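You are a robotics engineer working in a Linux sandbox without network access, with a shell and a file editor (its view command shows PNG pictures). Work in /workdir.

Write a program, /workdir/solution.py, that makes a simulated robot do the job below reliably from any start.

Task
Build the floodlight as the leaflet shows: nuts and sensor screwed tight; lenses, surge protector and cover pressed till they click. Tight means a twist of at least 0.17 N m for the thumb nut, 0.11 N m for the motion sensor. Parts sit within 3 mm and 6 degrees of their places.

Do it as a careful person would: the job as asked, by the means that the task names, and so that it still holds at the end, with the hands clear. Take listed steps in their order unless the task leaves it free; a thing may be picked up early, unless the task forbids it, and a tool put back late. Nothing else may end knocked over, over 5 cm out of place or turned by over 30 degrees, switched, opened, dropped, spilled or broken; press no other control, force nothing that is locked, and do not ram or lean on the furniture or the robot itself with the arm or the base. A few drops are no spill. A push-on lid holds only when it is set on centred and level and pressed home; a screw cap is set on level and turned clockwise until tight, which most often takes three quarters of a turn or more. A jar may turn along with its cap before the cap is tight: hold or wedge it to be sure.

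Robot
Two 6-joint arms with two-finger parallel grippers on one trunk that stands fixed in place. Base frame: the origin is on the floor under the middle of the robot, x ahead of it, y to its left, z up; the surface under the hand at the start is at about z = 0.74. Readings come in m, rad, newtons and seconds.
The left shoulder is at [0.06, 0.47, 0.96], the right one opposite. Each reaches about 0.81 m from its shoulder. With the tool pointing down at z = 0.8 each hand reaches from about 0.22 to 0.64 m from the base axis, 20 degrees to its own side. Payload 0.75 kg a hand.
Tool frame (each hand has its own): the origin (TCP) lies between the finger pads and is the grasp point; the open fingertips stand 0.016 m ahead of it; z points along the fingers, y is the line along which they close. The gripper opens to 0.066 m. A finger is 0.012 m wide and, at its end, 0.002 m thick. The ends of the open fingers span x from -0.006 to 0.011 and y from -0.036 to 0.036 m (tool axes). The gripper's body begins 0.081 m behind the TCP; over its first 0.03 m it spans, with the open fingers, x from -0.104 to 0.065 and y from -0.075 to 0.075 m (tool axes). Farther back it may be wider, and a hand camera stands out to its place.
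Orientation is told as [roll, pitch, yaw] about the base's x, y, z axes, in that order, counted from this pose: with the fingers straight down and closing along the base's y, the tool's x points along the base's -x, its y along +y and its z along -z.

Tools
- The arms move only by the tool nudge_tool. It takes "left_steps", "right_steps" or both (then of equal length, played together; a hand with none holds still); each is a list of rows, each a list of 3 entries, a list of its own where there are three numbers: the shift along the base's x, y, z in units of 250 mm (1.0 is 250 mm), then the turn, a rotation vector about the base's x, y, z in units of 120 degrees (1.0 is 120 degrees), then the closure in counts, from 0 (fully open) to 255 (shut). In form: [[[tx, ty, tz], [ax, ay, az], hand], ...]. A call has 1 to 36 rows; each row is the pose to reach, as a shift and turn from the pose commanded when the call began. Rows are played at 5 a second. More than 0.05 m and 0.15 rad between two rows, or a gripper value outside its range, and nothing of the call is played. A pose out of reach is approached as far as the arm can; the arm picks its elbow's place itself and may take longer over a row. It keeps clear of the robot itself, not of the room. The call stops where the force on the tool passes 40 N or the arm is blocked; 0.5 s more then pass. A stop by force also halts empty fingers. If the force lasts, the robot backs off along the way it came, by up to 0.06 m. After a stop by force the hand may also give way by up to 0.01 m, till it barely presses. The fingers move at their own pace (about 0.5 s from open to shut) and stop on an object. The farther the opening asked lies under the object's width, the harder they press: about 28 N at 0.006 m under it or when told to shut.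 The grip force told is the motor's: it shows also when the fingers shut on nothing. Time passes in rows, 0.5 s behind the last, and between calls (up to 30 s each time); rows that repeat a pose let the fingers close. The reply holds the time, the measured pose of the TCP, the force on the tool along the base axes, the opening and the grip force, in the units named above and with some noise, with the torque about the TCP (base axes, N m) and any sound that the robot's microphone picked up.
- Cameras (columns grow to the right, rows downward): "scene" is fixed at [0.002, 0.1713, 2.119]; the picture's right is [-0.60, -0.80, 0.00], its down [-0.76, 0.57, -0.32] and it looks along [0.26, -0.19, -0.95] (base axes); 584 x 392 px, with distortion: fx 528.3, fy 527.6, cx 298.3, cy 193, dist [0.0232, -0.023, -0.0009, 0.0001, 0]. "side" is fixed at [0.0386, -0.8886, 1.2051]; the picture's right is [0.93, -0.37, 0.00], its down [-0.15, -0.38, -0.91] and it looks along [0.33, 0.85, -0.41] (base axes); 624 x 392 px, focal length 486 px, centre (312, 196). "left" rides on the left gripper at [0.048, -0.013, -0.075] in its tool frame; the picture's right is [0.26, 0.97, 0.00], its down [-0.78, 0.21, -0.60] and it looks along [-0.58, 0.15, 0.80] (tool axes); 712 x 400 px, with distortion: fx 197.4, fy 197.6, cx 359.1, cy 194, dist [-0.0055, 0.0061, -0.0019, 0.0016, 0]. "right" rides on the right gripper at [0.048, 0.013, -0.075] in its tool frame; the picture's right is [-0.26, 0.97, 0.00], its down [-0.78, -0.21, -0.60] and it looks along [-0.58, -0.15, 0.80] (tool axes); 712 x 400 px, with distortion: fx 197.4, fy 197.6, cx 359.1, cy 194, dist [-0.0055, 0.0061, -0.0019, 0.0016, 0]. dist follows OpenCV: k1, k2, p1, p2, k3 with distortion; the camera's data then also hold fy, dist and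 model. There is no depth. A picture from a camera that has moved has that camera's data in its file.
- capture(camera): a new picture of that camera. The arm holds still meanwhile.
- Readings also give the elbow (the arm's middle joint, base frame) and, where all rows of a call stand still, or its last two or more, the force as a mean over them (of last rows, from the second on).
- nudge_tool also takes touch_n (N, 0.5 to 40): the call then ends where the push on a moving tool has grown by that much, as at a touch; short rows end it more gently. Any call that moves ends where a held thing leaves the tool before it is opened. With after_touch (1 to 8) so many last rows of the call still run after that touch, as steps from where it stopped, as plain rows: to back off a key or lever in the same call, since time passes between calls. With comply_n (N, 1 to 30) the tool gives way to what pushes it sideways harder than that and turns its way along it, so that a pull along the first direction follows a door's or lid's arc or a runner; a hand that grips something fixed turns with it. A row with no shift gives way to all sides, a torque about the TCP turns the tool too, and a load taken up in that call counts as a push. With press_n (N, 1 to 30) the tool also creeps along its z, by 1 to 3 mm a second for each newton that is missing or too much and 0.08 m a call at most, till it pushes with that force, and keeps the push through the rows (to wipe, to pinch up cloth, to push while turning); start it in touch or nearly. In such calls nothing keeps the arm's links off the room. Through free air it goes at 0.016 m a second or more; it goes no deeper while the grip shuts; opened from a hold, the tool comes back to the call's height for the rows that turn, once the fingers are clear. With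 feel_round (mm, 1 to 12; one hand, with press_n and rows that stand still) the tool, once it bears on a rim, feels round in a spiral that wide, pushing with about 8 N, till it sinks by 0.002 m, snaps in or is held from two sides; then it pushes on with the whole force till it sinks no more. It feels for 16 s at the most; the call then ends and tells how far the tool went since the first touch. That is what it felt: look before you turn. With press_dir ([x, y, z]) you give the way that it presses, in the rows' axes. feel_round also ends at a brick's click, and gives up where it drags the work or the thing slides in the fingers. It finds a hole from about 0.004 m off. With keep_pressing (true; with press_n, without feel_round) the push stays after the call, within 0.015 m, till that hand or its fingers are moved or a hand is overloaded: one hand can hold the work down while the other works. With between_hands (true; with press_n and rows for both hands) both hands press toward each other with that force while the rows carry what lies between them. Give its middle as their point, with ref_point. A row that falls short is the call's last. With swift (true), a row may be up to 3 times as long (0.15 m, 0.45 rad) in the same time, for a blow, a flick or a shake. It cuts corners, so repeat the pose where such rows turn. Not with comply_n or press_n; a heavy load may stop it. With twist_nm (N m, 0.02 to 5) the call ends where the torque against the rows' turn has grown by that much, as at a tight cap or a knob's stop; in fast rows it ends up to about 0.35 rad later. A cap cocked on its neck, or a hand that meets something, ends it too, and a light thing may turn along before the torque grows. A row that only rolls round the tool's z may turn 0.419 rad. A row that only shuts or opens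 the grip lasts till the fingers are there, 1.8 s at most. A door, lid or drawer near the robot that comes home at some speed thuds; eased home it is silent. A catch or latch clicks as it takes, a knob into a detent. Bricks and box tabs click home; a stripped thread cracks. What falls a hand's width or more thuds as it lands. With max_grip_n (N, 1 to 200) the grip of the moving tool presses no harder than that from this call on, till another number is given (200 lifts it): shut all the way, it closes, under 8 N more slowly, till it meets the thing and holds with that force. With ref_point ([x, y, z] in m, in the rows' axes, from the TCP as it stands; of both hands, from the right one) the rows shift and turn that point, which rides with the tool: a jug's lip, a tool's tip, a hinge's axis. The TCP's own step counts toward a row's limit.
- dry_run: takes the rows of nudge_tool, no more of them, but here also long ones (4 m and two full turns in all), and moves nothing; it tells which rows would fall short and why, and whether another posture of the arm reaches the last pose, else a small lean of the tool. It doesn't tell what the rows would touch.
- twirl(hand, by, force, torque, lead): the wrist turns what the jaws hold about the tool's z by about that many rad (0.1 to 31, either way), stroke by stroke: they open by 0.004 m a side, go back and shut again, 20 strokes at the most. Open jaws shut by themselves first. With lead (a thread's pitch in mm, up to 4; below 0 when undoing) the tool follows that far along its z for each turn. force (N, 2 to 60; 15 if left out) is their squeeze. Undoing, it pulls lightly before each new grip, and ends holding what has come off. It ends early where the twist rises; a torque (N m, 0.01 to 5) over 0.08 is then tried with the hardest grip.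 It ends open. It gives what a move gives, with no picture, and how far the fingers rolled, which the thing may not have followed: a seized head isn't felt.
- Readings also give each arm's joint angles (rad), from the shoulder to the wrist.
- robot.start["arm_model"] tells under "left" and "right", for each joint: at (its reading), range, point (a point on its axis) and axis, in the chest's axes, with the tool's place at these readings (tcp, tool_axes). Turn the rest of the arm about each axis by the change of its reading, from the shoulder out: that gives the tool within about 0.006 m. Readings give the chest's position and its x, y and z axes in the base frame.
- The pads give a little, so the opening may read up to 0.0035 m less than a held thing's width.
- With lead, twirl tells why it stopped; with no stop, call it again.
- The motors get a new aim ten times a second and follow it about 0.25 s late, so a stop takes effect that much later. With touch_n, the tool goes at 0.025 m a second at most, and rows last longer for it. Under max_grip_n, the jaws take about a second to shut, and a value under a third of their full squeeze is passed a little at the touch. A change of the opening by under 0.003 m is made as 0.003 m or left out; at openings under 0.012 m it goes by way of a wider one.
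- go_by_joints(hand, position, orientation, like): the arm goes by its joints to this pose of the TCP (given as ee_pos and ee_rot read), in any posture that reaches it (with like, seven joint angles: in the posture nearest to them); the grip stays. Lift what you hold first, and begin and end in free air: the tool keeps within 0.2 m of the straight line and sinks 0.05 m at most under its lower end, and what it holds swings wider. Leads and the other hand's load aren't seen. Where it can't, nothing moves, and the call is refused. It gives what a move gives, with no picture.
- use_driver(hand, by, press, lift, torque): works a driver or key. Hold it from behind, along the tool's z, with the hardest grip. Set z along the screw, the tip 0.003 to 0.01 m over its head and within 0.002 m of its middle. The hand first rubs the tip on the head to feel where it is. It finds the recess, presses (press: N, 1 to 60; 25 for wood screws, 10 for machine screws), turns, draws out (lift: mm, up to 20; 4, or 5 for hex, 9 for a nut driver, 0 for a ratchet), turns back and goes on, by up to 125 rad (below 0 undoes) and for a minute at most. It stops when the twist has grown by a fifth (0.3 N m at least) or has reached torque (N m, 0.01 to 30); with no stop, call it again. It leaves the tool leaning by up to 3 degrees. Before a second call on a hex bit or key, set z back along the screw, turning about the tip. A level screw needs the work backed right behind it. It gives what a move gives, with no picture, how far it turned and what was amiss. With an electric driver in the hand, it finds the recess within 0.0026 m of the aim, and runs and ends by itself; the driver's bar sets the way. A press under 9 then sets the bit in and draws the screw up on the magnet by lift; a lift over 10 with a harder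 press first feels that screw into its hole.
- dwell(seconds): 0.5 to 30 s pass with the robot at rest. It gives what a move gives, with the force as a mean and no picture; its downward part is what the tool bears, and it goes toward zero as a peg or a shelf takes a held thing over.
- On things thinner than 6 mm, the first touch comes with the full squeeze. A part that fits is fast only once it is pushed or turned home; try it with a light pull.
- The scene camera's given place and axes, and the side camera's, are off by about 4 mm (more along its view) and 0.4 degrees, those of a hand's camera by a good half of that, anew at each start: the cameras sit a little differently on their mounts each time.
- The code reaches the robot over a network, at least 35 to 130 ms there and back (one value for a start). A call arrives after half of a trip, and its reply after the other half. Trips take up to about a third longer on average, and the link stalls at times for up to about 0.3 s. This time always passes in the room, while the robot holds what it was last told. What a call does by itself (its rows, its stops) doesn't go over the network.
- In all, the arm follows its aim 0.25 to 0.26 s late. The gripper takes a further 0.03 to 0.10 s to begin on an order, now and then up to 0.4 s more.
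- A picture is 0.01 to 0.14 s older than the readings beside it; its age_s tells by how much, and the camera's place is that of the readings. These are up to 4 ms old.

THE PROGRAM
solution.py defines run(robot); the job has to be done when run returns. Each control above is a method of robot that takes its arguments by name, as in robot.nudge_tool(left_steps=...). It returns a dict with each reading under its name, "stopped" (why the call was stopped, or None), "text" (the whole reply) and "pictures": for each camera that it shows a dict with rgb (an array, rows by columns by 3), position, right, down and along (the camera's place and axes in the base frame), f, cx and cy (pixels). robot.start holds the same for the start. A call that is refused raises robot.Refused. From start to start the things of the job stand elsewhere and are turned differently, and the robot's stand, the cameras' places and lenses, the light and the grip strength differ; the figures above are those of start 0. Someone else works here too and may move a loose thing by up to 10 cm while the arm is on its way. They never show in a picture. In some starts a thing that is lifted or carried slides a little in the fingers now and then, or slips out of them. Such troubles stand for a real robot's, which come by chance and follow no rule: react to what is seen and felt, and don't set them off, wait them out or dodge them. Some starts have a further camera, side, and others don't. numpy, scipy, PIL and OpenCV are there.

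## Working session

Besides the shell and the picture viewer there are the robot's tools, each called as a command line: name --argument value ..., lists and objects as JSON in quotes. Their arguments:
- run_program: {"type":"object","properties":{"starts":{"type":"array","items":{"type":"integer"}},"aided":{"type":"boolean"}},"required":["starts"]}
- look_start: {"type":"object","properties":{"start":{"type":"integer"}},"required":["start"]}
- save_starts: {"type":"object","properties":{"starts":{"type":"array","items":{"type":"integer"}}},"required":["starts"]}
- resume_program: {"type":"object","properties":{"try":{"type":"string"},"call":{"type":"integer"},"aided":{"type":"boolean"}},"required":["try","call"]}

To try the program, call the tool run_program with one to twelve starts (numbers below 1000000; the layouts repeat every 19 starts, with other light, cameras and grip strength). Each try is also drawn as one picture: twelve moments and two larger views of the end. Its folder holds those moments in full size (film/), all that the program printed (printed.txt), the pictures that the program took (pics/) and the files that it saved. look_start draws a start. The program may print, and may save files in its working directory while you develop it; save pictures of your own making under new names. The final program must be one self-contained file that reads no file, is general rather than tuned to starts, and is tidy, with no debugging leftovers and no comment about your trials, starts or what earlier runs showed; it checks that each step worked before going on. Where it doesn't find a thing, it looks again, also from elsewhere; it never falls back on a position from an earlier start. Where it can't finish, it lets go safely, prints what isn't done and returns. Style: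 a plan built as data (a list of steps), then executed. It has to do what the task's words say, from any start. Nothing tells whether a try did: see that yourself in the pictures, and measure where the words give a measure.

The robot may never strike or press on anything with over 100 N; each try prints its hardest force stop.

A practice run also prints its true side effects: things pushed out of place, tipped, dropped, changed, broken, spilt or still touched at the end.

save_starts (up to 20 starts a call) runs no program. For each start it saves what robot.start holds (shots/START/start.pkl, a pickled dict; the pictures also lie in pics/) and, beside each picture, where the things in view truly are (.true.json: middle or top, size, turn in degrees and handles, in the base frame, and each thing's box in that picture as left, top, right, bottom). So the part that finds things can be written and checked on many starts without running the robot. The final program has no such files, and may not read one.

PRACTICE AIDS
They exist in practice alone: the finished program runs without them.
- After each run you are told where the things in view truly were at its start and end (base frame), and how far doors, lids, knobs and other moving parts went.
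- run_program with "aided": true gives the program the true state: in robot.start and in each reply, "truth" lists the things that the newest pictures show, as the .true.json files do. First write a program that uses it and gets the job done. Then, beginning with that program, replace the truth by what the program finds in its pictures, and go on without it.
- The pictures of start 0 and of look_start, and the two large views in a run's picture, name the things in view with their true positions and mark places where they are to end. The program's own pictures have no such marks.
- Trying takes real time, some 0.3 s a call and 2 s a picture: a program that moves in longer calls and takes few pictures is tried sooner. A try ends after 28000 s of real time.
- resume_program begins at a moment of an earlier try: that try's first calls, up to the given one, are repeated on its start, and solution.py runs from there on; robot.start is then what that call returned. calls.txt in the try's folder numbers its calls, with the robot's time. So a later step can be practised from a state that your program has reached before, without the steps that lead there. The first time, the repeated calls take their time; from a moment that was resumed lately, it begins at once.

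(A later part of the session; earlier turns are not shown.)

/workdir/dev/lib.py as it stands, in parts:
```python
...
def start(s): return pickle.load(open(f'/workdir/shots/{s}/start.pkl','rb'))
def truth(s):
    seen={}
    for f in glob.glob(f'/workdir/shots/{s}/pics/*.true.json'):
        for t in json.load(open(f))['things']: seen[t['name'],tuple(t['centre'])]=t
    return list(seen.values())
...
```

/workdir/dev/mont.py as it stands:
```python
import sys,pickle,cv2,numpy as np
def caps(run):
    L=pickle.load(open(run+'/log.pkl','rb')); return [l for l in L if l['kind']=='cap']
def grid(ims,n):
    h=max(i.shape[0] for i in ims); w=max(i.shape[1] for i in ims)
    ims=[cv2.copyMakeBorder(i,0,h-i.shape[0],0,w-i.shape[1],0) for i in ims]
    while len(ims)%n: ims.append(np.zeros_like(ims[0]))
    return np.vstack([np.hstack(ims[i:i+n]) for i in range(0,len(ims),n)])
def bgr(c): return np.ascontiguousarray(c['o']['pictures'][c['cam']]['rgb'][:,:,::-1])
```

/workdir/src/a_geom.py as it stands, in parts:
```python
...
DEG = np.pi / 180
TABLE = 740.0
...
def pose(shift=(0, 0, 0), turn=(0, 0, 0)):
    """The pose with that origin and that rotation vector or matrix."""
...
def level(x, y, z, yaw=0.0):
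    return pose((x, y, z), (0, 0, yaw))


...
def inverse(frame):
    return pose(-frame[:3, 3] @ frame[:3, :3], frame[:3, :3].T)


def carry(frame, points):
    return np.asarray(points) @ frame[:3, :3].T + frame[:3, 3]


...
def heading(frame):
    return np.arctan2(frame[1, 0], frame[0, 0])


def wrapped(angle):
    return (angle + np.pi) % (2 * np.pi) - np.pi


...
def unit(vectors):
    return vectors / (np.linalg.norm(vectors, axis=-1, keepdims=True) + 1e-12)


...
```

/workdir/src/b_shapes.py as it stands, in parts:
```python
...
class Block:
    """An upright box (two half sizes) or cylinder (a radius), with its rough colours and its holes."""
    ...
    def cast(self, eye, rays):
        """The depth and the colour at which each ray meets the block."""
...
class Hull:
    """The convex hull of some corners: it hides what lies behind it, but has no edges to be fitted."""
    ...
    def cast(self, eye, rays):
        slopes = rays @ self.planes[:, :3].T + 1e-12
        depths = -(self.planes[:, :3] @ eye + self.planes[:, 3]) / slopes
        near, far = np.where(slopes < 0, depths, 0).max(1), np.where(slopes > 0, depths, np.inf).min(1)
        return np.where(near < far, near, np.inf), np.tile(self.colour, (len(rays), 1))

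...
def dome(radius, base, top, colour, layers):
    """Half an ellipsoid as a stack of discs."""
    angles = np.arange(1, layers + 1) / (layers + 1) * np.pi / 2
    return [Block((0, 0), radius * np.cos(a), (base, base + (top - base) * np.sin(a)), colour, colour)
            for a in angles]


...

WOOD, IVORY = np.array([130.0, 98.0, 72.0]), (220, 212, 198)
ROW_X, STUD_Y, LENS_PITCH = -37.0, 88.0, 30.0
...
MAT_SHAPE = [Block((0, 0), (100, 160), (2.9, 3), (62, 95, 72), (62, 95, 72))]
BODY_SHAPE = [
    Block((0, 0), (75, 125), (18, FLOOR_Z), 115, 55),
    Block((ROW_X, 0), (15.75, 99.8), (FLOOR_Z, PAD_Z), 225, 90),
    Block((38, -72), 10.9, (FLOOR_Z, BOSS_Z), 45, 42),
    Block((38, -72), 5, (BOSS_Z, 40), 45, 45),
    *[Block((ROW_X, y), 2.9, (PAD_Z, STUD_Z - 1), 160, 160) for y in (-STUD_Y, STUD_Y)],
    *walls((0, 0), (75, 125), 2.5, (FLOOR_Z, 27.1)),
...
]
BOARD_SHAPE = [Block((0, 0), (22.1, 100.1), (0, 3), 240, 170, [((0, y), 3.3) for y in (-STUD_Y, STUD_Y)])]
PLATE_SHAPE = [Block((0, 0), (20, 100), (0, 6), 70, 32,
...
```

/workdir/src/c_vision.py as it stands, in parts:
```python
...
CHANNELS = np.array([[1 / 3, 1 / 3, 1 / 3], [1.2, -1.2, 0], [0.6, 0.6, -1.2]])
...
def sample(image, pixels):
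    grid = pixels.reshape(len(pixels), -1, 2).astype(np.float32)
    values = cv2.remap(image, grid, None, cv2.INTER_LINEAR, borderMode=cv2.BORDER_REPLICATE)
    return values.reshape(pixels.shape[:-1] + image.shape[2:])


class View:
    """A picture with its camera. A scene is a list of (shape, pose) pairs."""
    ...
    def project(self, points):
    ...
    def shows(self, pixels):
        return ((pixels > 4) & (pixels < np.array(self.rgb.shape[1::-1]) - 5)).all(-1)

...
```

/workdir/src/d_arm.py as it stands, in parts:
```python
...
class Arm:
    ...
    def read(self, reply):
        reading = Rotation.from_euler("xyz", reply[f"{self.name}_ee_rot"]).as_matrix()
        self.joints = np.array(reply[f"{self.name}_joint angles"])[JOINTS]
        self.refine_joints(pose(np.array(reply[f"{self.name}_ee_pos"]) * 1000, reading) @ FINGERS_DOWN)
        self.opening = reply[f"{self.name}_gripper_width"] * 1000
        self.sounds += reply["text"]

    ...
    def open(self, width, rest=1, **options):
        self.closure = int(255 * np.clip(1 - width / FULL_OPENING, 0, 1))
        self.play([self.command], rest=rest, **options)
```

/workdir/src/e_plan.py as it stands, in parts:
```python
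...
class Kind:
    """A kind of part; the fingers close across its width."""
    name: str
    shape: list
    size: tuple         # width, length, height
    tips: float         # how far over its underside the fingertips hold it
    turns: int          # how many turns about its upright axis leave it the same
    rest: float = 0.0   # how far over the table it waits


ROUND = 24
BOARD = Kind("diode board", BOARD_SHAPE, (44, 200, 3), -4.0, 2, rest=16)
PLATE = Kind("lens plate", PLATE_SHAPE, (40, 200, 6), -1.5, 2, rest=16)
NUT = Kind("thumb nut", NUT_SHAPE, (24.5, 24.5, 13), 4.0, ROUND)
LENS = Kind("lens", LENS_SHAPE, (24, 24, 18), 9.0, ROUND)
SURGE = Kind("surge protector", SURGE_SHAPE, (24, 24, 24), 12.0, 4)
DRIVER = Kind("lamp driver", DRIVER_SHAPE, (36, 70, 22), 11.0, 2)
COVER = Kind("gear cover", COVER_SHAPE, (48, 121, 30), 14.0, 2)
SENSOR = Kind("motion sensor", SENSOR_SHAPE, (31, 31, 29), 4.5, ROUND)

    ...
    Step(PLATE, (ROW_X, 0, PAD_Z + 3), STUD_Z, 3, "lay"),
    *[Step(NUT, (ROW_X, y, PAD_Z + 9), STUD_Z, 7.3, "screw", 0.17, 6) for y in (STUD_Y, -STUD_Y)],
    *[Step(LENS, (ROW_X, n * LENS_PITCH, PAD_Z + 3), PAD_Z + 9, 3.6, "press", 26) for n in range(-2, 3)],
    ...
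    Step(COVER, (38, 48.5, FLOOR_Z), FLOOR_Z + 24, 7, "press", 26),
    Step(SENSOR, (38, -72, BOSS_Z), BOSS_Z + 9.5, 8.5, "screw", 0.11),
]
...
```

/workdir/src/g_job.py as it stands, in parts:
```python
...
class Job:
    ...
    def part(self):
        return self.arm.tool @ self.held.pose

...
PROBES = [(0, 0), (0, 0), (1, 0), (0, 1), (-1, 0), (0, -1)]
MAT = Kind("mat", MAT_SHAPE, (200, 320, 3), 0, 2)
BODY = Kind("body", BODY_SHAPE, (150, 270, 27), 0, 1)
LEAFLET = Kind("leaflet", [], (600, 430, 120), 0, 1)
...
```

```bash
cd /workdir && python - <<'E'
s=open('src/b_shapes.py').read()
a=s.index('BOARD_SHAPE =')
s=s[:a]+'''BOARD_LOOKS = [[Block((0, 0), (22.1, 100.1), (0, 3), 240, 170, [((0, y), 3.3) for y in (-STUD_Y, STUD_Y)])]]
PLATE_LOOKS = [[Block((0, 0), (20, 100), (0, 6), 70, 32, [((0, y), 3.2) for y in (-STUD_Y, STUD_Y)]
                      + [((0, n * LENS_PITCH), 10) for n in range(-2, 3)])]]
NUT_LOOKS = [[Block((0, 0), 12, (4, 13), top, (110, 70, 12), [((0, 0), 3)])]
             for top in ((185, 130, 35), (240, 215, 95), GLARE)]
LENS_LOOKS = [[Block((0, 0), 9.5, (0, 6), 120, 120), Block((0, 0), 12, (6, 15.5), FROSTED, 150),
               *dome(12, 15.5, 18, FROSTED, 2)]]
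SURGE_LOOKS = [[Block((0, 0), (11.75, 11.75), (0, 24), top, (35, 55, 100))]
               for top in ((70, 105, 165), (140, 160, 215), GLARE)]
DRIVER_LOOKS = [[Block((0, 0), (18, 35), (0, 22), 235, 130), Block((x, 0), (1.85, 35), (22, 22.1), (90, 135, 205), 130)]
                for x in (-16.2, 16.2)]
COVER_LOOKS = [[Block((0, 0), (24, 60.5), (0, 30), 165, 85), Block((0, 0), (8.1, 35.1), (30, 30.1), YELLOW, YELLOW)]]
SENSOR_LOOKS = [[Block((0, 0), 16, (0, 14), 38, 32), Block((0, 0), 14, (14, 16), IVORY, IVORY),
                 *dome(14, 15.5, 29.3, IVORY, 8)]]


'''
s=s.replace('WOOD, IVORY = np.array([130.0, 98.0, 72.0]), (220, 212, 198)','WOOD = np.array([130.0, 98.0, 72.0])\nIVORY, FROSTED, YELLOW, GLARE = (220, 212, 198), (215, 222, 220), (235, 210, 70), 240')
open('src/b_shapes.py','w').write(s)
s=open('src/e_plan.py').read()
s=s.replace('_SHAPE','_LOOKS').replace('    shape: list\n','    looks: list         # the shapes as which it may show\n')
s=s.replace('for y in (STUD_Y, -STUD_Y)','for y in (-STUD_Y, STUD_Y)').replace('"screw", 0.11)','"screw", 0.11, 3)').replace('(31, 31, 29)','(32, 32, 29)')
open('src/e_plan.py','w').write(s)
E
cat > src/f_chart.py <<'E'
# ------------------------------------------------------------------------------------------ search

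CELL = 2.0


def grid_points(centre, half):
    """A level grid at about the height of the parts' tops."""
    xs, ys = (middle + CELL * np.arange(-int(way / CELL), int(way / CELL) + 1) for middle, way in zip(centre, half))
    return np.stack(np.broadcast_arrays(xs[:, None], ys, TABLE + 16), -1)


def blurred(image, width):
    return cv2.GaussianBlur(image.astype(np.float32), (0, 0), width / CELL)


class Chart:
    """A picture laid flat on the table and evened out by the colour of its wood."""

    def __init__(self, view, centre, half):
        self.view, self.centre, self.points = view, centre, grid_points(centre, half)
        pixels = view.project(self.points)
        self.seen = view.shows(pixels) & ~self.covered(view.foreground)
        rgb = sample(view.rgb, pixels) + 1
        tint = np.log(rgb[..., :2] / rgb[..., 1:])
        wood = (self.seen & (tint > 0.08).all(-1) & (tint < 0.5).all(-1))[..., None] * np.ones(3)
        self.rgb = rgb * WOOD * (blurred(wood, 40) + 1e-3) / (blurred(rgb * wood, 40) + 1e-3 * WOOD)
        self.change = (self.rgb - WOOD) @ CHANNELS.T * self.seen[..., None]

    def render(self, scene, points):
        depth, colour = self.view.cast(scene, unit(points - self.view.pose[:3, 3]).reshape(-1, 3))
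        return depth.reshape(points.shape[:2]), colour.reshape(points.shape)

    def covered(self, scene, margin=3):
        mask = np.isfinite(self.render(scene, self.points)[0])
        return cv2.dilate(mask.astype(np.uint8), np.ones((margin, margin))) > 0

    def blank(self, scene):
        """Leaves out what is already known."""
        self.change[self.covered(scene, 5)] = 0

    def template(self, kind, shape, frame):
        half = np.abs(frame[:2, :2]) @ kind.size[:2] / 2 + 9
        colour = self.render([(shape, frame)], grid_points(frame[:2, 3], half))[1]
        return blurred((colour - WOOD) @ CHANNELS.T, 1.4)

    def likeness(self, template, near=None):
        """How well a template suits each point, or those near a pose; faint patterns count less."""
        change, points, (rows, columns) = self.change, self.points, np.array(template.shape[:2]) // 2
        change = np.pad(change, ((rows, rows), (columns, columns), (0, 0)))
        if near is not None:
            cell = np.round((near[:2, 3] - points[0, 0, :2]) / CELL).astype(int)
            top, left = np.clip(cell - 5, 0, np.array(points.shape[:2]) - 11)
            change, points = change[top:top + 11 + 2 * rows, left:left + 11 + 2 * columns], points[top:, left:]
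        change = np.dstack([change, np.full(change.shape[:2], 8)]).astype(np.float32)
        scores = cv2.matchTemplate(change, np.dstack([template, 0 * template[..., 0]]), cv2.TM_CCORR_NORMED)
        return scores, points

    def candidates(self, kind, count):
        """The poses at which that kind suits the chart best, each with its score."""
        step = 2 * np.pi / ROUND if kind.turns == ROUND else min(20 * DEG, 24 / kind.size[1])
        yaws = np.arange(0, 2 * np.pi / kind.turns - 1e-6, step)
        scores = np.array([np.max([self.likeness(self.template(kind, shape, level(*self.centre, TABLE + kind.rest, yaw)))[0]
                                   for shape in kind.looks], 0) for yaw in yaws])
        best = scores.max(0)
        peaks = np.argwhere((best == cv2.dilate(best, np.ones((11, 11)))) & (best > 0.4))
        for row, column in sorted(peaks, key=lambda peak: -best[tuple(peak)])[:count]:
            found = []
            for turn in (0,) if kind.turns == ROUND else (-step / 3, 0, step / 3):
                frame = level(*self.points[row, column, :2], TABLE + kind.rest, yaws[scores[:, row, column].argmax()] + turn)
                for shape in kind.looks:
                    near, points = self.likeness(self.template(kind, shape, frame), frame)
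                    x, y, _ = points[np.unravel_index(near.argmax(), near.shape)]
                    found.append((near.max(), level(x, y, frame[2, 3], heading(frame))))
            yield max(found, key=lambda match: match[0])


E
sed -i 's/MAT = Kind("mat", MAT_SHAPE/MAT = Kind("mat", [MAT_SHAPE]/; s/BODY = Kind("body", BODY_SHAPE/BODY = Kind("body", [BODY_SHAPE]/' src/g_job.py
cat > dev/o4.py <<'E'
from lib import *
import time
KINDS=[BODY,BOARD,PLATE,NUT,LENS,SURGE,DRIVER,COVER,SENSOR]
R={}
for s in map(int,sys.argv[1:]):
    t0=time.time(); v=View(start(s)['pictures']['scene']); c=Chart(v,(460,0),(280,600)); T=truth(s); out=[]
    for k in KINDS:
        l=[]
        for sc,f in c.candidates(k,10 if k.size[1]<40 else 2):
            t=min(T,key=lambda t:np.linalg.norm(np.array(t['centre'][:2])*1000-f[:2,3])); d=np.linalg.norm(np.array(t['centre'][:2])*1000-f[:2,3])
            l.append((sc,t['name'].split()[-1][:4] if d<25 else '-'))
        out.append(k.name.split()[-1][:4].upper()+' '+' '.join('%s%d'%(n,sc*100) for sc,n in sorted(l)[::-1][:7 if k is LENS else 3 if k is NUT else 2]))
    print(s,'%.0fs'%(time.time()-t0),' | '.join(out))
E
cd dev && python o4.py 0 1 2 3 4 5 6 7 8 9 10 11
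```

```text
0 16s BODY -68 -58 | BOAR boar78 -76 | PLAT -77 -76 | NUT nut93 nut91 lens91 | LENS lens91 lens90 lens90 lens89 sens85 -83 -66 | PROT prot93 lens88 | DRIV driv87 -74 | COVE cove88 boar63 | SENS sens92 lens90
1 16s BODY body83 -74 | BOAR boar94 -87 | PLAT plat80 -76 | NUT lens92 nut92 nut91 | LENS lens93 lens93 lens91 lens91 nut88 -85 lens83 | PROT prot93 lens90 | DRIV driv94 -85 | COVE cove89 -65 | SENS lens92 lens91
2 17s BODY -77 -67 | BOAR boar90 -77 | PLAT plat75 -75 | NUT nut92 nut92 lens92 | LENS lens93 lens91 lens91 lens90 -86 sens79 -77 | PROT lens88 -88 | DRIV driv92 -83 | COVE cove91 -64 | SENS lens90 lens90
3 13s BODY -65 -63 | BOAR boar90 -72 | PLAT plat82 -78 | NUT lens89 lens88 lens88 | LENS lens89 lens89 lens88 lens87 sens85 -81 prot79 | PROT prot89 lens85 | DRIV -78 -78 | COVE -65 boar64 | SENS sens95 lens89
4 13s BODY body77 -67 | BOAR -86 -85 | PLAT -79 -77 | NUT nut95 lens91 lens91 | LENS lens93 lens91 lens90 lens88 sens82 -77 -76 | PROT prot92 lens89 | DRIV -82 -81 | COVE cove65 -64 | SENS lens91 lens90
5 13s BODY body83 -72 | BOAR body82 -78 | PLAT -79 -78 | NUT nut94 nut93 lens90 | LENS lens90 lens90 lens89 sens79 lens77 -71 -71 | PROT lens84 lens84 | DRIV -84 -83 | COVE -63 -62 | SENS sens88 lens88
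6 15s BODY body73 -67 | BOAR body83 boar75 | PLAT -78 -77 | NUT lens91 lens89 nut89 | LENS lens92 lens89 lens88 lens87 sens84 lens76 nut76 | PROT prot91 -83 | DRIV driv93 -82 | COVE cove84 -63 | SENS sens91 lens86
7 15s BODY body85 body84 | BOAR body84 -80 | PLAT -81 -81 | NUT lens92 nut91 lens90 | LENS lens92 lens91 lens90 lens90 sens82 -82 nut77 | PROT prot91 lens87 | DRIV driv94 -85 | COVE -65 -62 | SENS sens90 lens90
8 14s BODY -78 -71 | BOAR -84 boar79 | PLAT plat77 -72 | NUT lens91 nut91 nut90 | LENS lens92 lens85 plat85 sens84 lens81 -76 prot72 | PROT prot89 lens85 | DRIV -83 -82 | COVE cove88 -65 | SENS lens88 sens85
9 14s BODY -80 -71 | BOAR -81 -81 | PLAT plat81 -76 | NUT nut92 lens92 lens91 | LENS lens93 lens93 lens93 lens92 lens92 sens87 -85 | PROT prot95 lens90 | DRIV driv92 -87 | COVE -62 -61 | SENS sens95 lens92
10 15s BODY body84 -73 | BOAR -86 -80 | PLAT -78 -78 | NUT lens91 nut91 lens91 | LENS lens93 lens92 lens91 lens91 lens90 sens86 prot84 | PROT prot92 lens90 | DRIV driv94 -86 | COVE cove76 -65 | SENS sens94 lens91
11 17s BODY -69 body69 | BOAR -85 -84 | PLAT -80 plat78 | NUT nut94 lens90 lens89 | LENS lens90 lens90 lens88 lens88 -83 lens75 -74 | PROT prot85 lens81 | DRIV driv90 -84 | COVE cove85 -64 | SENS lens86 lens85/workdir/src/b_shapes.py:91: RuntimeWarning: divide by zero encountered in divide
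  depths = -(self.planes[:, :3] @ eye + self.planes[:, 3]) / slopes
```

```bash
cd /workdir && cat > dev/o5.py <<'E'
from lib import *
F={}
for s in range(59):
  for cam in ('scene','left','right'):
    v=View(start(s)['pictures'][cam]); T=truth(s)
    c=Chart(v,(460,0),(280,600))
    rgb=c.rgb; L=rgb.mean(2); warm=np.log(rgb[...,0]/rgb[...,2]); w0=np.log(WOOD[0]/WOOD[2])
    odd=np.maximum(np.abs(warm-w0)/.3,(L-100)/45)
    m=((odd>1)&c.seen).astype(np.uint8); m=cv2.morphologyEx(m,cv2.MORPH_CLOSE,np.ones((3,3))); m=cv2.morphologyEx(m,cv2.MORPH_OPEN,np.ones((3,3)))
    n,lab,st,cen=cv2.connectedComponentsWithStats(m)
    for i in range(1,n):
        if not 50<st[i,4]<450: continue
        p=c.points[int(cen[i,1]+.5),int(cen[i,0]+.5)]
        if np.linalg.norm(p[:2]-v.pose[:2,3])>1.0*(v.pose[2,3]-p[2]): continue
        t=min(T,key=lambda t:np.linalg.norm(np.array(t['centre'][:2])*1000-p[:2])); d=np.linalg.norm(np.array(t['centre'][:2])*1000-p[:2])
        name=t['name'] if d<(20 if cam=='scene' else 40) else '-'
        b=lab==i; r=np.hypot(*(np.indices(L.shape)-cen[i,::-1,None,None]))*CELL
        F.setdefault((cam=='scene',name),[]).append([2*np.sqrt(st[i,4]*4/np.pi),np.median(warm[(r>5)&(r<10)]),np.percentile(warm[b],8),L[r<4.5].min()/np.median(L[(r>6)&(r<10)]),np.percentile(L[r<22],4),np.median(L[r<10]),2*np.sqrt(((L>(100+np.median(L[r<10]))/2)&b).sum()*4/np.pi),s,*p[:2]])
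pickle.dump(F,open('/tmp/F.pkl','wb'))
print('diam warm blue hole dark L bright')
for k in sorted(F):
    a=np.array(F[k])[:,:7]
    if len(a)>3: print(k,len(a)); print(np.percentile(a,[0,10,50,90,100],axis=0).T.round(2).tolist())
E
cd dev && python o5.py 2>&1 | grep -v Warn
```

```text
diam warm blue hole dark L bright
(False, '-') 148
[[16.27, 17.48, 24.36, 37.35, 46.85], [0.1, 0.19, 0.29, 0.5, 0.91], [-0.03, 0.16, 0.24, 0.45, 0.63], [0.27, 0.66, 0.95, 1.01, 1.05], [13.58, 28.59, 48.86, 74.04, 86.93], [20.94, 37.36, 78.85, 205.9, 265.64], [0.0, 0.0, 8.29, 25.84, 38.89]]
(False, 'diode board') 12
[[19.15, 23.71, 25.48, 25.81, 27.64], [0.12, 0.13, 0.17, 0.19, 0.29], [0.11, 0.11, 0.14, 0.18, 0.25], [0.72, 0.81, 0.86, 0.92, 0.93], [47.95, 62.06, 72.38, 81.65, 88.63], [152.73, 202.93, 209.87, 229.05, 248.47], [18.61, 23.67, 24.25, 24.82, 25.13]]
(False, 'frosted lens') 236
[[17.04, 24.57, 26.12, 28.37, 42.52], [0.07, 0.1, 0.12, 0.16, 0.7], [0.07, 0.09, 0.12, 0.15, 0.58], [0.12, 0.98, 1.0, 1.03, 1.33], [27.0, 65.96, 76.49, 86.38, 94.38], [35.32, 197.71, 225.4, 239.73, 289.05], [0.0, 22.68, 23.88, 25.03, 29.25]]
(False, 'lamp driver') 5
[[25.03, 26.96, 31.03, 43.68, 43.82], [0.14, 0.15, 0.22, 0.24, 0.24], [-0.01, 0.05, 0.17, 0.19, 0.19], [0.8, 0.85, 0.94, 1.13, 1.15], [26.66, 34.1, 45.46, 84.98, 87.39], [36.37, 99.22, 217.68, 266.25, 271.61], [0.0, 8.8, 26.32, 34.8, 38.56]]
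(False, 'motion sensor') 50
[[23.45, 28.03, 31.03, 33.95, 35.75], [0.07, 0.14, 0.19, 0.22, 0.27], [0.06, 0.1, 0.15, 0.2, 0.26], [0.93, 0.99, 1.01, 1.03, 1.04], [18.91, 23.65, 35.68, 52.55, 63.48], [174.18, 199.13, 227.05, 248.4, 257.84], [18.33, 25.73, 27.17, 29.87, 31.43]]
(False, 'surge protector') 51
[[18.88, 29.6, 38.17, 40.68, 42.82], [-0.81, -0.69, -0.57, -0.04, 0.29], [-0.93, -0.88, -0.74, -0.27, 0.27], [0.56, 0.78, 0.97, 1.04, 1.08], [21.08, 47.63, 54.17, 62.21, 77.45], [40.24, 114.74, 131.59, 183.21, 234.54], [0.0, 20.19, 24.93, 26.7, 27.82]]
(False, 'thumb nut') 94
[[16.89, 23.88, 27.45, 29.42, 30.86], [0.26, 0.38, 1.33, 1.44, 1.51], [0.23, 0.29, 0.97, 1.08, 1.22], [0.03, 0.09, 0.22, 0.72, 1.84], [44.75, 52.16, 65.9, 77.46, 87.3], [61.41, 107.07, 164.01, 204.78, 252.04], [0.0, 16.52, 21.7, 22.65, 23.12]]
(True, '-') 243
[[16.12, 17.07, 25.13, 39.53, 47.61], [0.15, 0.2, 0.28, 0.51, 0.87], [0.13, 0.18, 0.24, 0.44, 0.93], [0.08, 0.47, 0.95, 1.02, 1.95], [3.12, 20.73, 46.41, 76.1, 127.14], [13.35, 47.43, 83.03, 156.25, 261.29], [0.0, 0.0, 8.74, 26.32, 47.55]]
(True, 'frosted lens') 238
[[22.68, 24.93, 25.83, 26.7, 27.91], [0.09, 0.13, 0.15, 0.18, 0.23], [0.07, 0.11, 0.14, 0.17, 0.22], [0.28, 0.99, 1.01, 1.02, 1.05], [49.45, 74.18, 82.77, 87.98, 93.95], [129.35, 205.91, 232.4, 250.54, 267.6], [18.05, 23.45, 23.88, 24.51, 25.43]]
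(True, 'motion sensor') 47
[[26.41, 27.14, 28.99, 30.56, 32.31], [0.09, 0.13, 0.19, 0.24, 0.25], [0.06, 0.11, 0.17, 0.22, 0.25], [0.98, 0.99, 1.01, 1.04, 1.06], [26.36, 29.43, 43.32, 62.53, 74.62], [195.77, 210.55, 230.75, 250.32, 272.1], [24.72, 25.09, 26.03, 27.53, 28.46]]
(True, 'surge protector') 47
[[31.27, 33.27, 35.97, 38.48, 39.48], [-0.56, -0.53, -0.3, 0.01, 0.16], [-0.72, -0.66, -0.45, -0.11, 0.03], [0.84, 0.94, 1.0, 1.07, 1.12], [44.63, 49.6, 59.31, 75.3, 84.17], [121.18, 137.37, 159.13, 230.82, 283.01], [18.47, 19.49, 23.45, 24.41, 25.83]]
(True, 'thumb nut') 109
[[18.88, 24.93, 29.16, 31.53, 32.94], [0.13, 0.29, 0.78, 1.22, 1.31], [0.11, 0.27, 0.69, 0.96, 1.02], [0.07, 0.21, 0.4, 0.57, 0.97], [33.69, 65.85, 74.93, 83.54, 89.62], [71.21, 138.04, 201.77, 237.72, 284.12], [11.51, 21.03, 22.68, 23.47, 24.31]]
```

```bash
cd /workdir && cat > src/f_chart.py <<'E'
# ------------------------------------------------------------------------------------------ search

CELL = 2.0
TRAIT_UNITS = np.array([0.04, 0.07, 12, 1.2])


def grid_points(centre, half):
    """A level grid at about the height of the parts' tops."""
    xs, ys = (middle + CELL * np.arange(-int(way / CELL), int(way / CELL) + 1) for middle, way in zip(centre, half))
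    return np.stack(np.broadcast_arrays(xs[:, None], ys, TABLE + 16), -1)


def blurred(image, width):
    return cv2.GaussianBlur(image.astype(np.float32), (0, 0), width / CELL)


def warmth(rgb):
    return np.log(rgb[..., 0] / rgb[..., 2])


def marks(rgb):
    """How much greyer, brighter and yellower than the wood each colour is, from 0 to 1."""
    warmer = warmth(rgb) - warmth(WOOD)
    return np.clip(np.dstack([-5 * warmer - 0.6, rgb.mean(2) / 90 - 1.25, 4 * warmer - 0.6]), 0, 1).astype(np.float32)


class Chart:
    """A picture laid flat on the table and evened out by the colour of its wood."""

    def __init__(self, view, centre, half):
        self.view, self.centre, self.points = view, centre, grid_points(centre, half)
        pixels = view.project(self.points)
        rgb = sample(view.rgb, pixels) + 1
        tint = np.log(rgb[..., :2] / rgb[..., 1:])
        wood = (view.shows(pixels) & (tint > 0.08).all(-1) & (tint < 0.5).all(-1))[..., None] * np.ones(3)
        self.rgb = rgb * WOOD * (blurred(wood, 40) + 1e-3) / (blurred(rgb * wood, 40) + 1e-3 * WOOD)
        self.rgb[~view.shows(pixels)] = WOOD
        self.blank(view.foreground)

    def render(self, scene, points):
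        depth, colour = self.view.cast(scene, unit(points - self.view.pose[:3, 3]).reshape(-1, 3))
        return depth.reshape(points.shape[:2]), colour.reshape(points.shape)

    def blank(self, scene):
        """Paints out what is already known."""
        self.rgb[blurred(np.isfinite(self.render(scene, self.points)[0]), 3) > 0.1] = WOOD

    def blank_mat(self):
        self.rgb[blurred(self.rgb[..., 1] > 1.12 * self.rgb[..., ::2].max(2), 2) > 0.2] = WOOD

    def match(self, shape, size, height):
        """The level pose at which a large shape suits the chart best, after its score."""
        found, picture = [], cv2.pyrDown(marks(self.rgb))
        for yaw in np.linspace(-np.pi, np.pi, int(12 + size[1] / 5), endpoint=False):
            frame = level(*self.centre, height, yaw)
            points = grid_points(self.centre, np.abs(frame[:2, :2]) @ size[:2] / 2 + 14)
            template = marks(self.render([(shape, frame)], points)[1])
            window = blurred(template.max(2), 7) > 0.04
            template, window = cv2.pyrDown(template), cv2.pyrDown(window.astype(np.float32))
            common = sum(cv2.filter2D(picture[..., n], -1, template[..., n]) for n in range(3))
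            scores = 2 * common / (cv2.filter2D((picture ** 2).sum(2), -1, window) + (template ** 2).sum())
            x, y, _ = self.points[::2, ::2].reshape(-1, 3)[scores.argmax()]
            found.append((scores.max(), level(x, y, height, yaw)))
        return max(found, key=lambda match: match[0])

    def spots(self):
        """The places of all small things that stand out, each with its traits."""
        odd = marks(self.rgb).max(2)
        scores = blurred(odd, 7) - blurred(odd, 16)
        peaks = (scores == cv2.dilate(scores, np.ones((17, 17)))) & (scores > 0.27)
        return [(point, self.traits(point)) for point in self.points[peaks]]

    def traits(self, point):
        """How bright a spot's middle is, its coldest tint, its darkest shade and the width of its bright part."""
        radius = np.linalg.norm(self.points[..., :2] - point[:2], axis=2)
        rgb, radius = self.rgb[radius < 22], radius[radius < 22]
        light = rgb.mean(1)
        ring = np.median(light[(radius > 6) & (radius < 10)])
        return np.array([light[radius < 4.5].min() / ring, np.percentile(warmth(rgb[radius < 18]), 5),
                         np.percentile(light, 4), 2 * CELL * np.sqrt((light > 50 + ring / 2).sum() / np.pi)])

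    def leaflet(self):
        """The pose of the leaflet's foot, with x pointing away from the robot."""
        _, labels, stats, _ = cv2.connectedComponentsWithStats((self.rgb.mean(2) > 150).astype(np.uint8))
        if len(stats) < 2 or stats[1:, cv2.CC_STAT_WIDTH].max() * CELL < 260:
            return None
        sheet = labels == 1 + stats[1:, cv2.CC_STAT_WIDTH].argmax()
        columns = np.flatnonzero(sheet.any(0))
        foot = self.points[sheet.argmax(0)[columns], columns]
        slope = np.median(foot[40:, 0] - foot[:-40, 0]) / (40 * CELL)
        offsets = foot[:, 0] - slope * foot[:, 1]
        return level(*foot[np.abs(offsets - np.median(offsets)) < 5, :2].mean(0), TABLE, -np.arctan(slope))


E
cat > dev/o4.py <<'E'
from lib import *
import time
LEAFLET_SHAPE=[Hull([(x,y,z) for x,z in((-6,0),(-6,16),(130,275),(200,0)) for y in (-216,216)],230)]
F={}; ims=[]
def near(T,p):
    t=min(T,key=lambda t:np.linalg.norm(np.array(t['centre'][:2])*1000-p[:2])); return t,np.linalg.norm(np.array(t['centre'][:2])*1000-p[:2])
for s in map(int,sys.argv[1:]):
    t0=time.time(); v=View(start(s)['pictures']['scene']); c=Chart(v,(470,0),(290,600)); T=truth(s); out=[]
    lf=c.leaflet(); tl=[t for t in T if t['name']=='leaflet']
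    if lf is not None:
        c.blank([(LEAFLET_SHAPE,lf)])
        if tl: out.append('leaf %s %.0f'%(carry(inverse(lf),np.array(tl[0]['centre'])*1000)[:2].round(),heading(lf)/DEG-90-tl[0]['yaw']))
    else: out.append('NOLEAF')
    for k in [BODY,BOARD,COVER,DRIVER,PLATE]:
        sh=MAT_SHAPE+BODY_SHAPE if k is BODY else k.looks[0]
        sc,f=c.match(sh,MAT.size if k is BODY else k.size,TABLE+k.rest); t,d=near(T,f[:3,3])
        out.append('%s %d%s'%(k.name.split()[-1][:4],sc*100,' %d'%(wrapped(2*(heading(f)-(90+t['yaw'])*DEG))/2/DEG) if d<25 and t['name'].endswith(k.name) else ' XXX'))
        if d<25: c.blank([(k.looks[0],f)])
        if k is BODY: c.blank_mat()
    im=np.clip(c.rgb,0,255).astype(np.uint8)[:,:,::-1].copy()
    for p,tr in c.spots():
        t,d=near(T,p); F.setdefault(t['name'] if d<22 else '-',[]).append(tr); cv2.circle(im,tuple(int(x) for x in((p-c.points[0,0])[1::-1]/2)),12,(0,0,255))
    ims.append(im[::-1,::-1])
    print(s,'%.0fs'%(time.time()-t0),' | '.join(out))
for k in sorted(F): print(k,len(F[k]),np.percentile(F[k],[0,10,50,90,100],axis=0).T.round(2).tolist())
cv2.imwrite('/workdir/v/a.png',grid(ims[:9],3))
E
sed -i 's/slopes = rays @ self.planes\[:, :3\].T + 1e-12/slopes = rays @ self.planes[:, :3].T + 1e-9/' src/b_shapes.py
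cd dev && python o4.py 0 1 2 3 4 5 6 7 8 9 10 11 12 13 14 15 16 17 18
```

```text
0 13s leaf [103. -10.] 1 | body 96 0 | boar 84 0 | cove 93 1 | driv 97 3 | plat 83 0
1 13s body 98 0 | boar 96 0 | cove 93 2 | driv 97 -1 | plat 92 0
2 13s leaf [91.  0.] -1 | body 96 0 | boar 98 0 | cove 93 4 | driv 98 -1 | plat 89 0
3 13s body 93 0 | boar 90 0 | cove 80 0 | driv 91 -6 | plat 93 0
4 12s leaf [101.   1.] -0 | body 97 0 | boar 88 0 | cove 71 -13 | driv 84 6 | plat 83 0
5 13s leaf [95.  7.] 1 | body 98 0 | boar 86 0 | cove 72 6 | driv 77 1 | plat 87 XXX
6 12s leaf [92. -6.] 1 | body 95 0 | boar 83 0 | cove 90 1 | driv 96 6 | plat 81 6
7 12s leaf [ 91. -69.] -0 | body 98 0 | boar 88 0 | cove 76 4 | driv 98 1 | plat 86 XXX
8 13s leaf [97.  4.] -0 | body 96 0 | boar 82 0 | cove 92 -4 | driv 78 -5 | plat 85 0
9 13s leaf [82. 73.] -0 | body 96 0 | boar 90 XXX | cove 77 XXX | driv 97 -3 | plat 88 0
10 13s leaf [103.   1.] -1 | body 99 0 | boar 87 0 | cove 83 -1 | driv 97 6 | plat 78 -6
11 13s body 95 0 | boar 89 0 | cove 92 -4 | driv 98 -3 | plat 92 0
12 12s leaf [97. 23.] 1 | body 90 0 | boar 83 0 | cove 90 -3 | driv 97 0 | plat 79 XXX
13 14s body 98 0 | boar 92 0 | cove 89 0 | driv 98 1 | plat 84 0
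14 13s leaf [104.  13.] 0 | body 96 0 | boar 88 0 | cove 89 2 | driv 96 0 | plat 78 0
15 13s leaf [92. -1.] -0 | body 97 0 | boar 96 2 | cove 94 -1 | driv 87 -9 | plat 90 0
16 12s leaf [100.   2.] -0 | body 97 0 | boar 82 0 | cove 93 -2 | driv 97 -4 | plat 87 XXX
17 12s leaf [96. 42.] -1 | body 98 0 | boar 77 -6 | cove 89 0 | driv 82 -6 | plat 77 4
18 12s leaf [96. -2.] -1 | body 99 0 | boar 97 0 | cove 91 -3 | driv 96 6 | plat 93 0
- 470 [[0.1, 0.8, 0.97, 1.0, 1.42], [0.1, 0.16, 0.21, 0.25, 0.44], [6.91, 35.73, 58.22, 88.71, 100.33], [0.0, 9.57, 20.81, 30.87, 37.36]]
frosted lens 88 [[0.61, 0.98, 1.0, 1.01, 1.04], [0.07, 0.11, 0.14, 0.17, 0.22], [33.58, 67.72, 82.69, 88.78, 93.89], [19.02, 23.12, 23.99, 24.82, 27.45]]
motion sensor 18 [[0.17, 0.91, 1.0, 1.03, 1.05], [0.06, 0.1, 0.18, 0.21, 0.23], [28.0, 29.92, 42.94, 59.45, 87.23], [20.68, 23.03, 26.12, 27.67, 28.46]]
surge protector 19 [[0.55, 0.79, 0.97, 1.03, 1.15], [-0.82, -0.65, -0.47, -0.18, -0.05], [44.36, 49.48, 57.17, 72.16, 77.89], [19.28, 21.0, 23.67, 25.87, 34.52]]
thumb nut 37 [[0.14, 0.26, 0.41, 0.56, 1.06], [0.12, 0.27, 0.61, 0.71, 0.73], [43.74, 69.23, 75.67, 83.37, 88.44], [20.19, 21.36, 22.68, 23.6, 29.6]]
```

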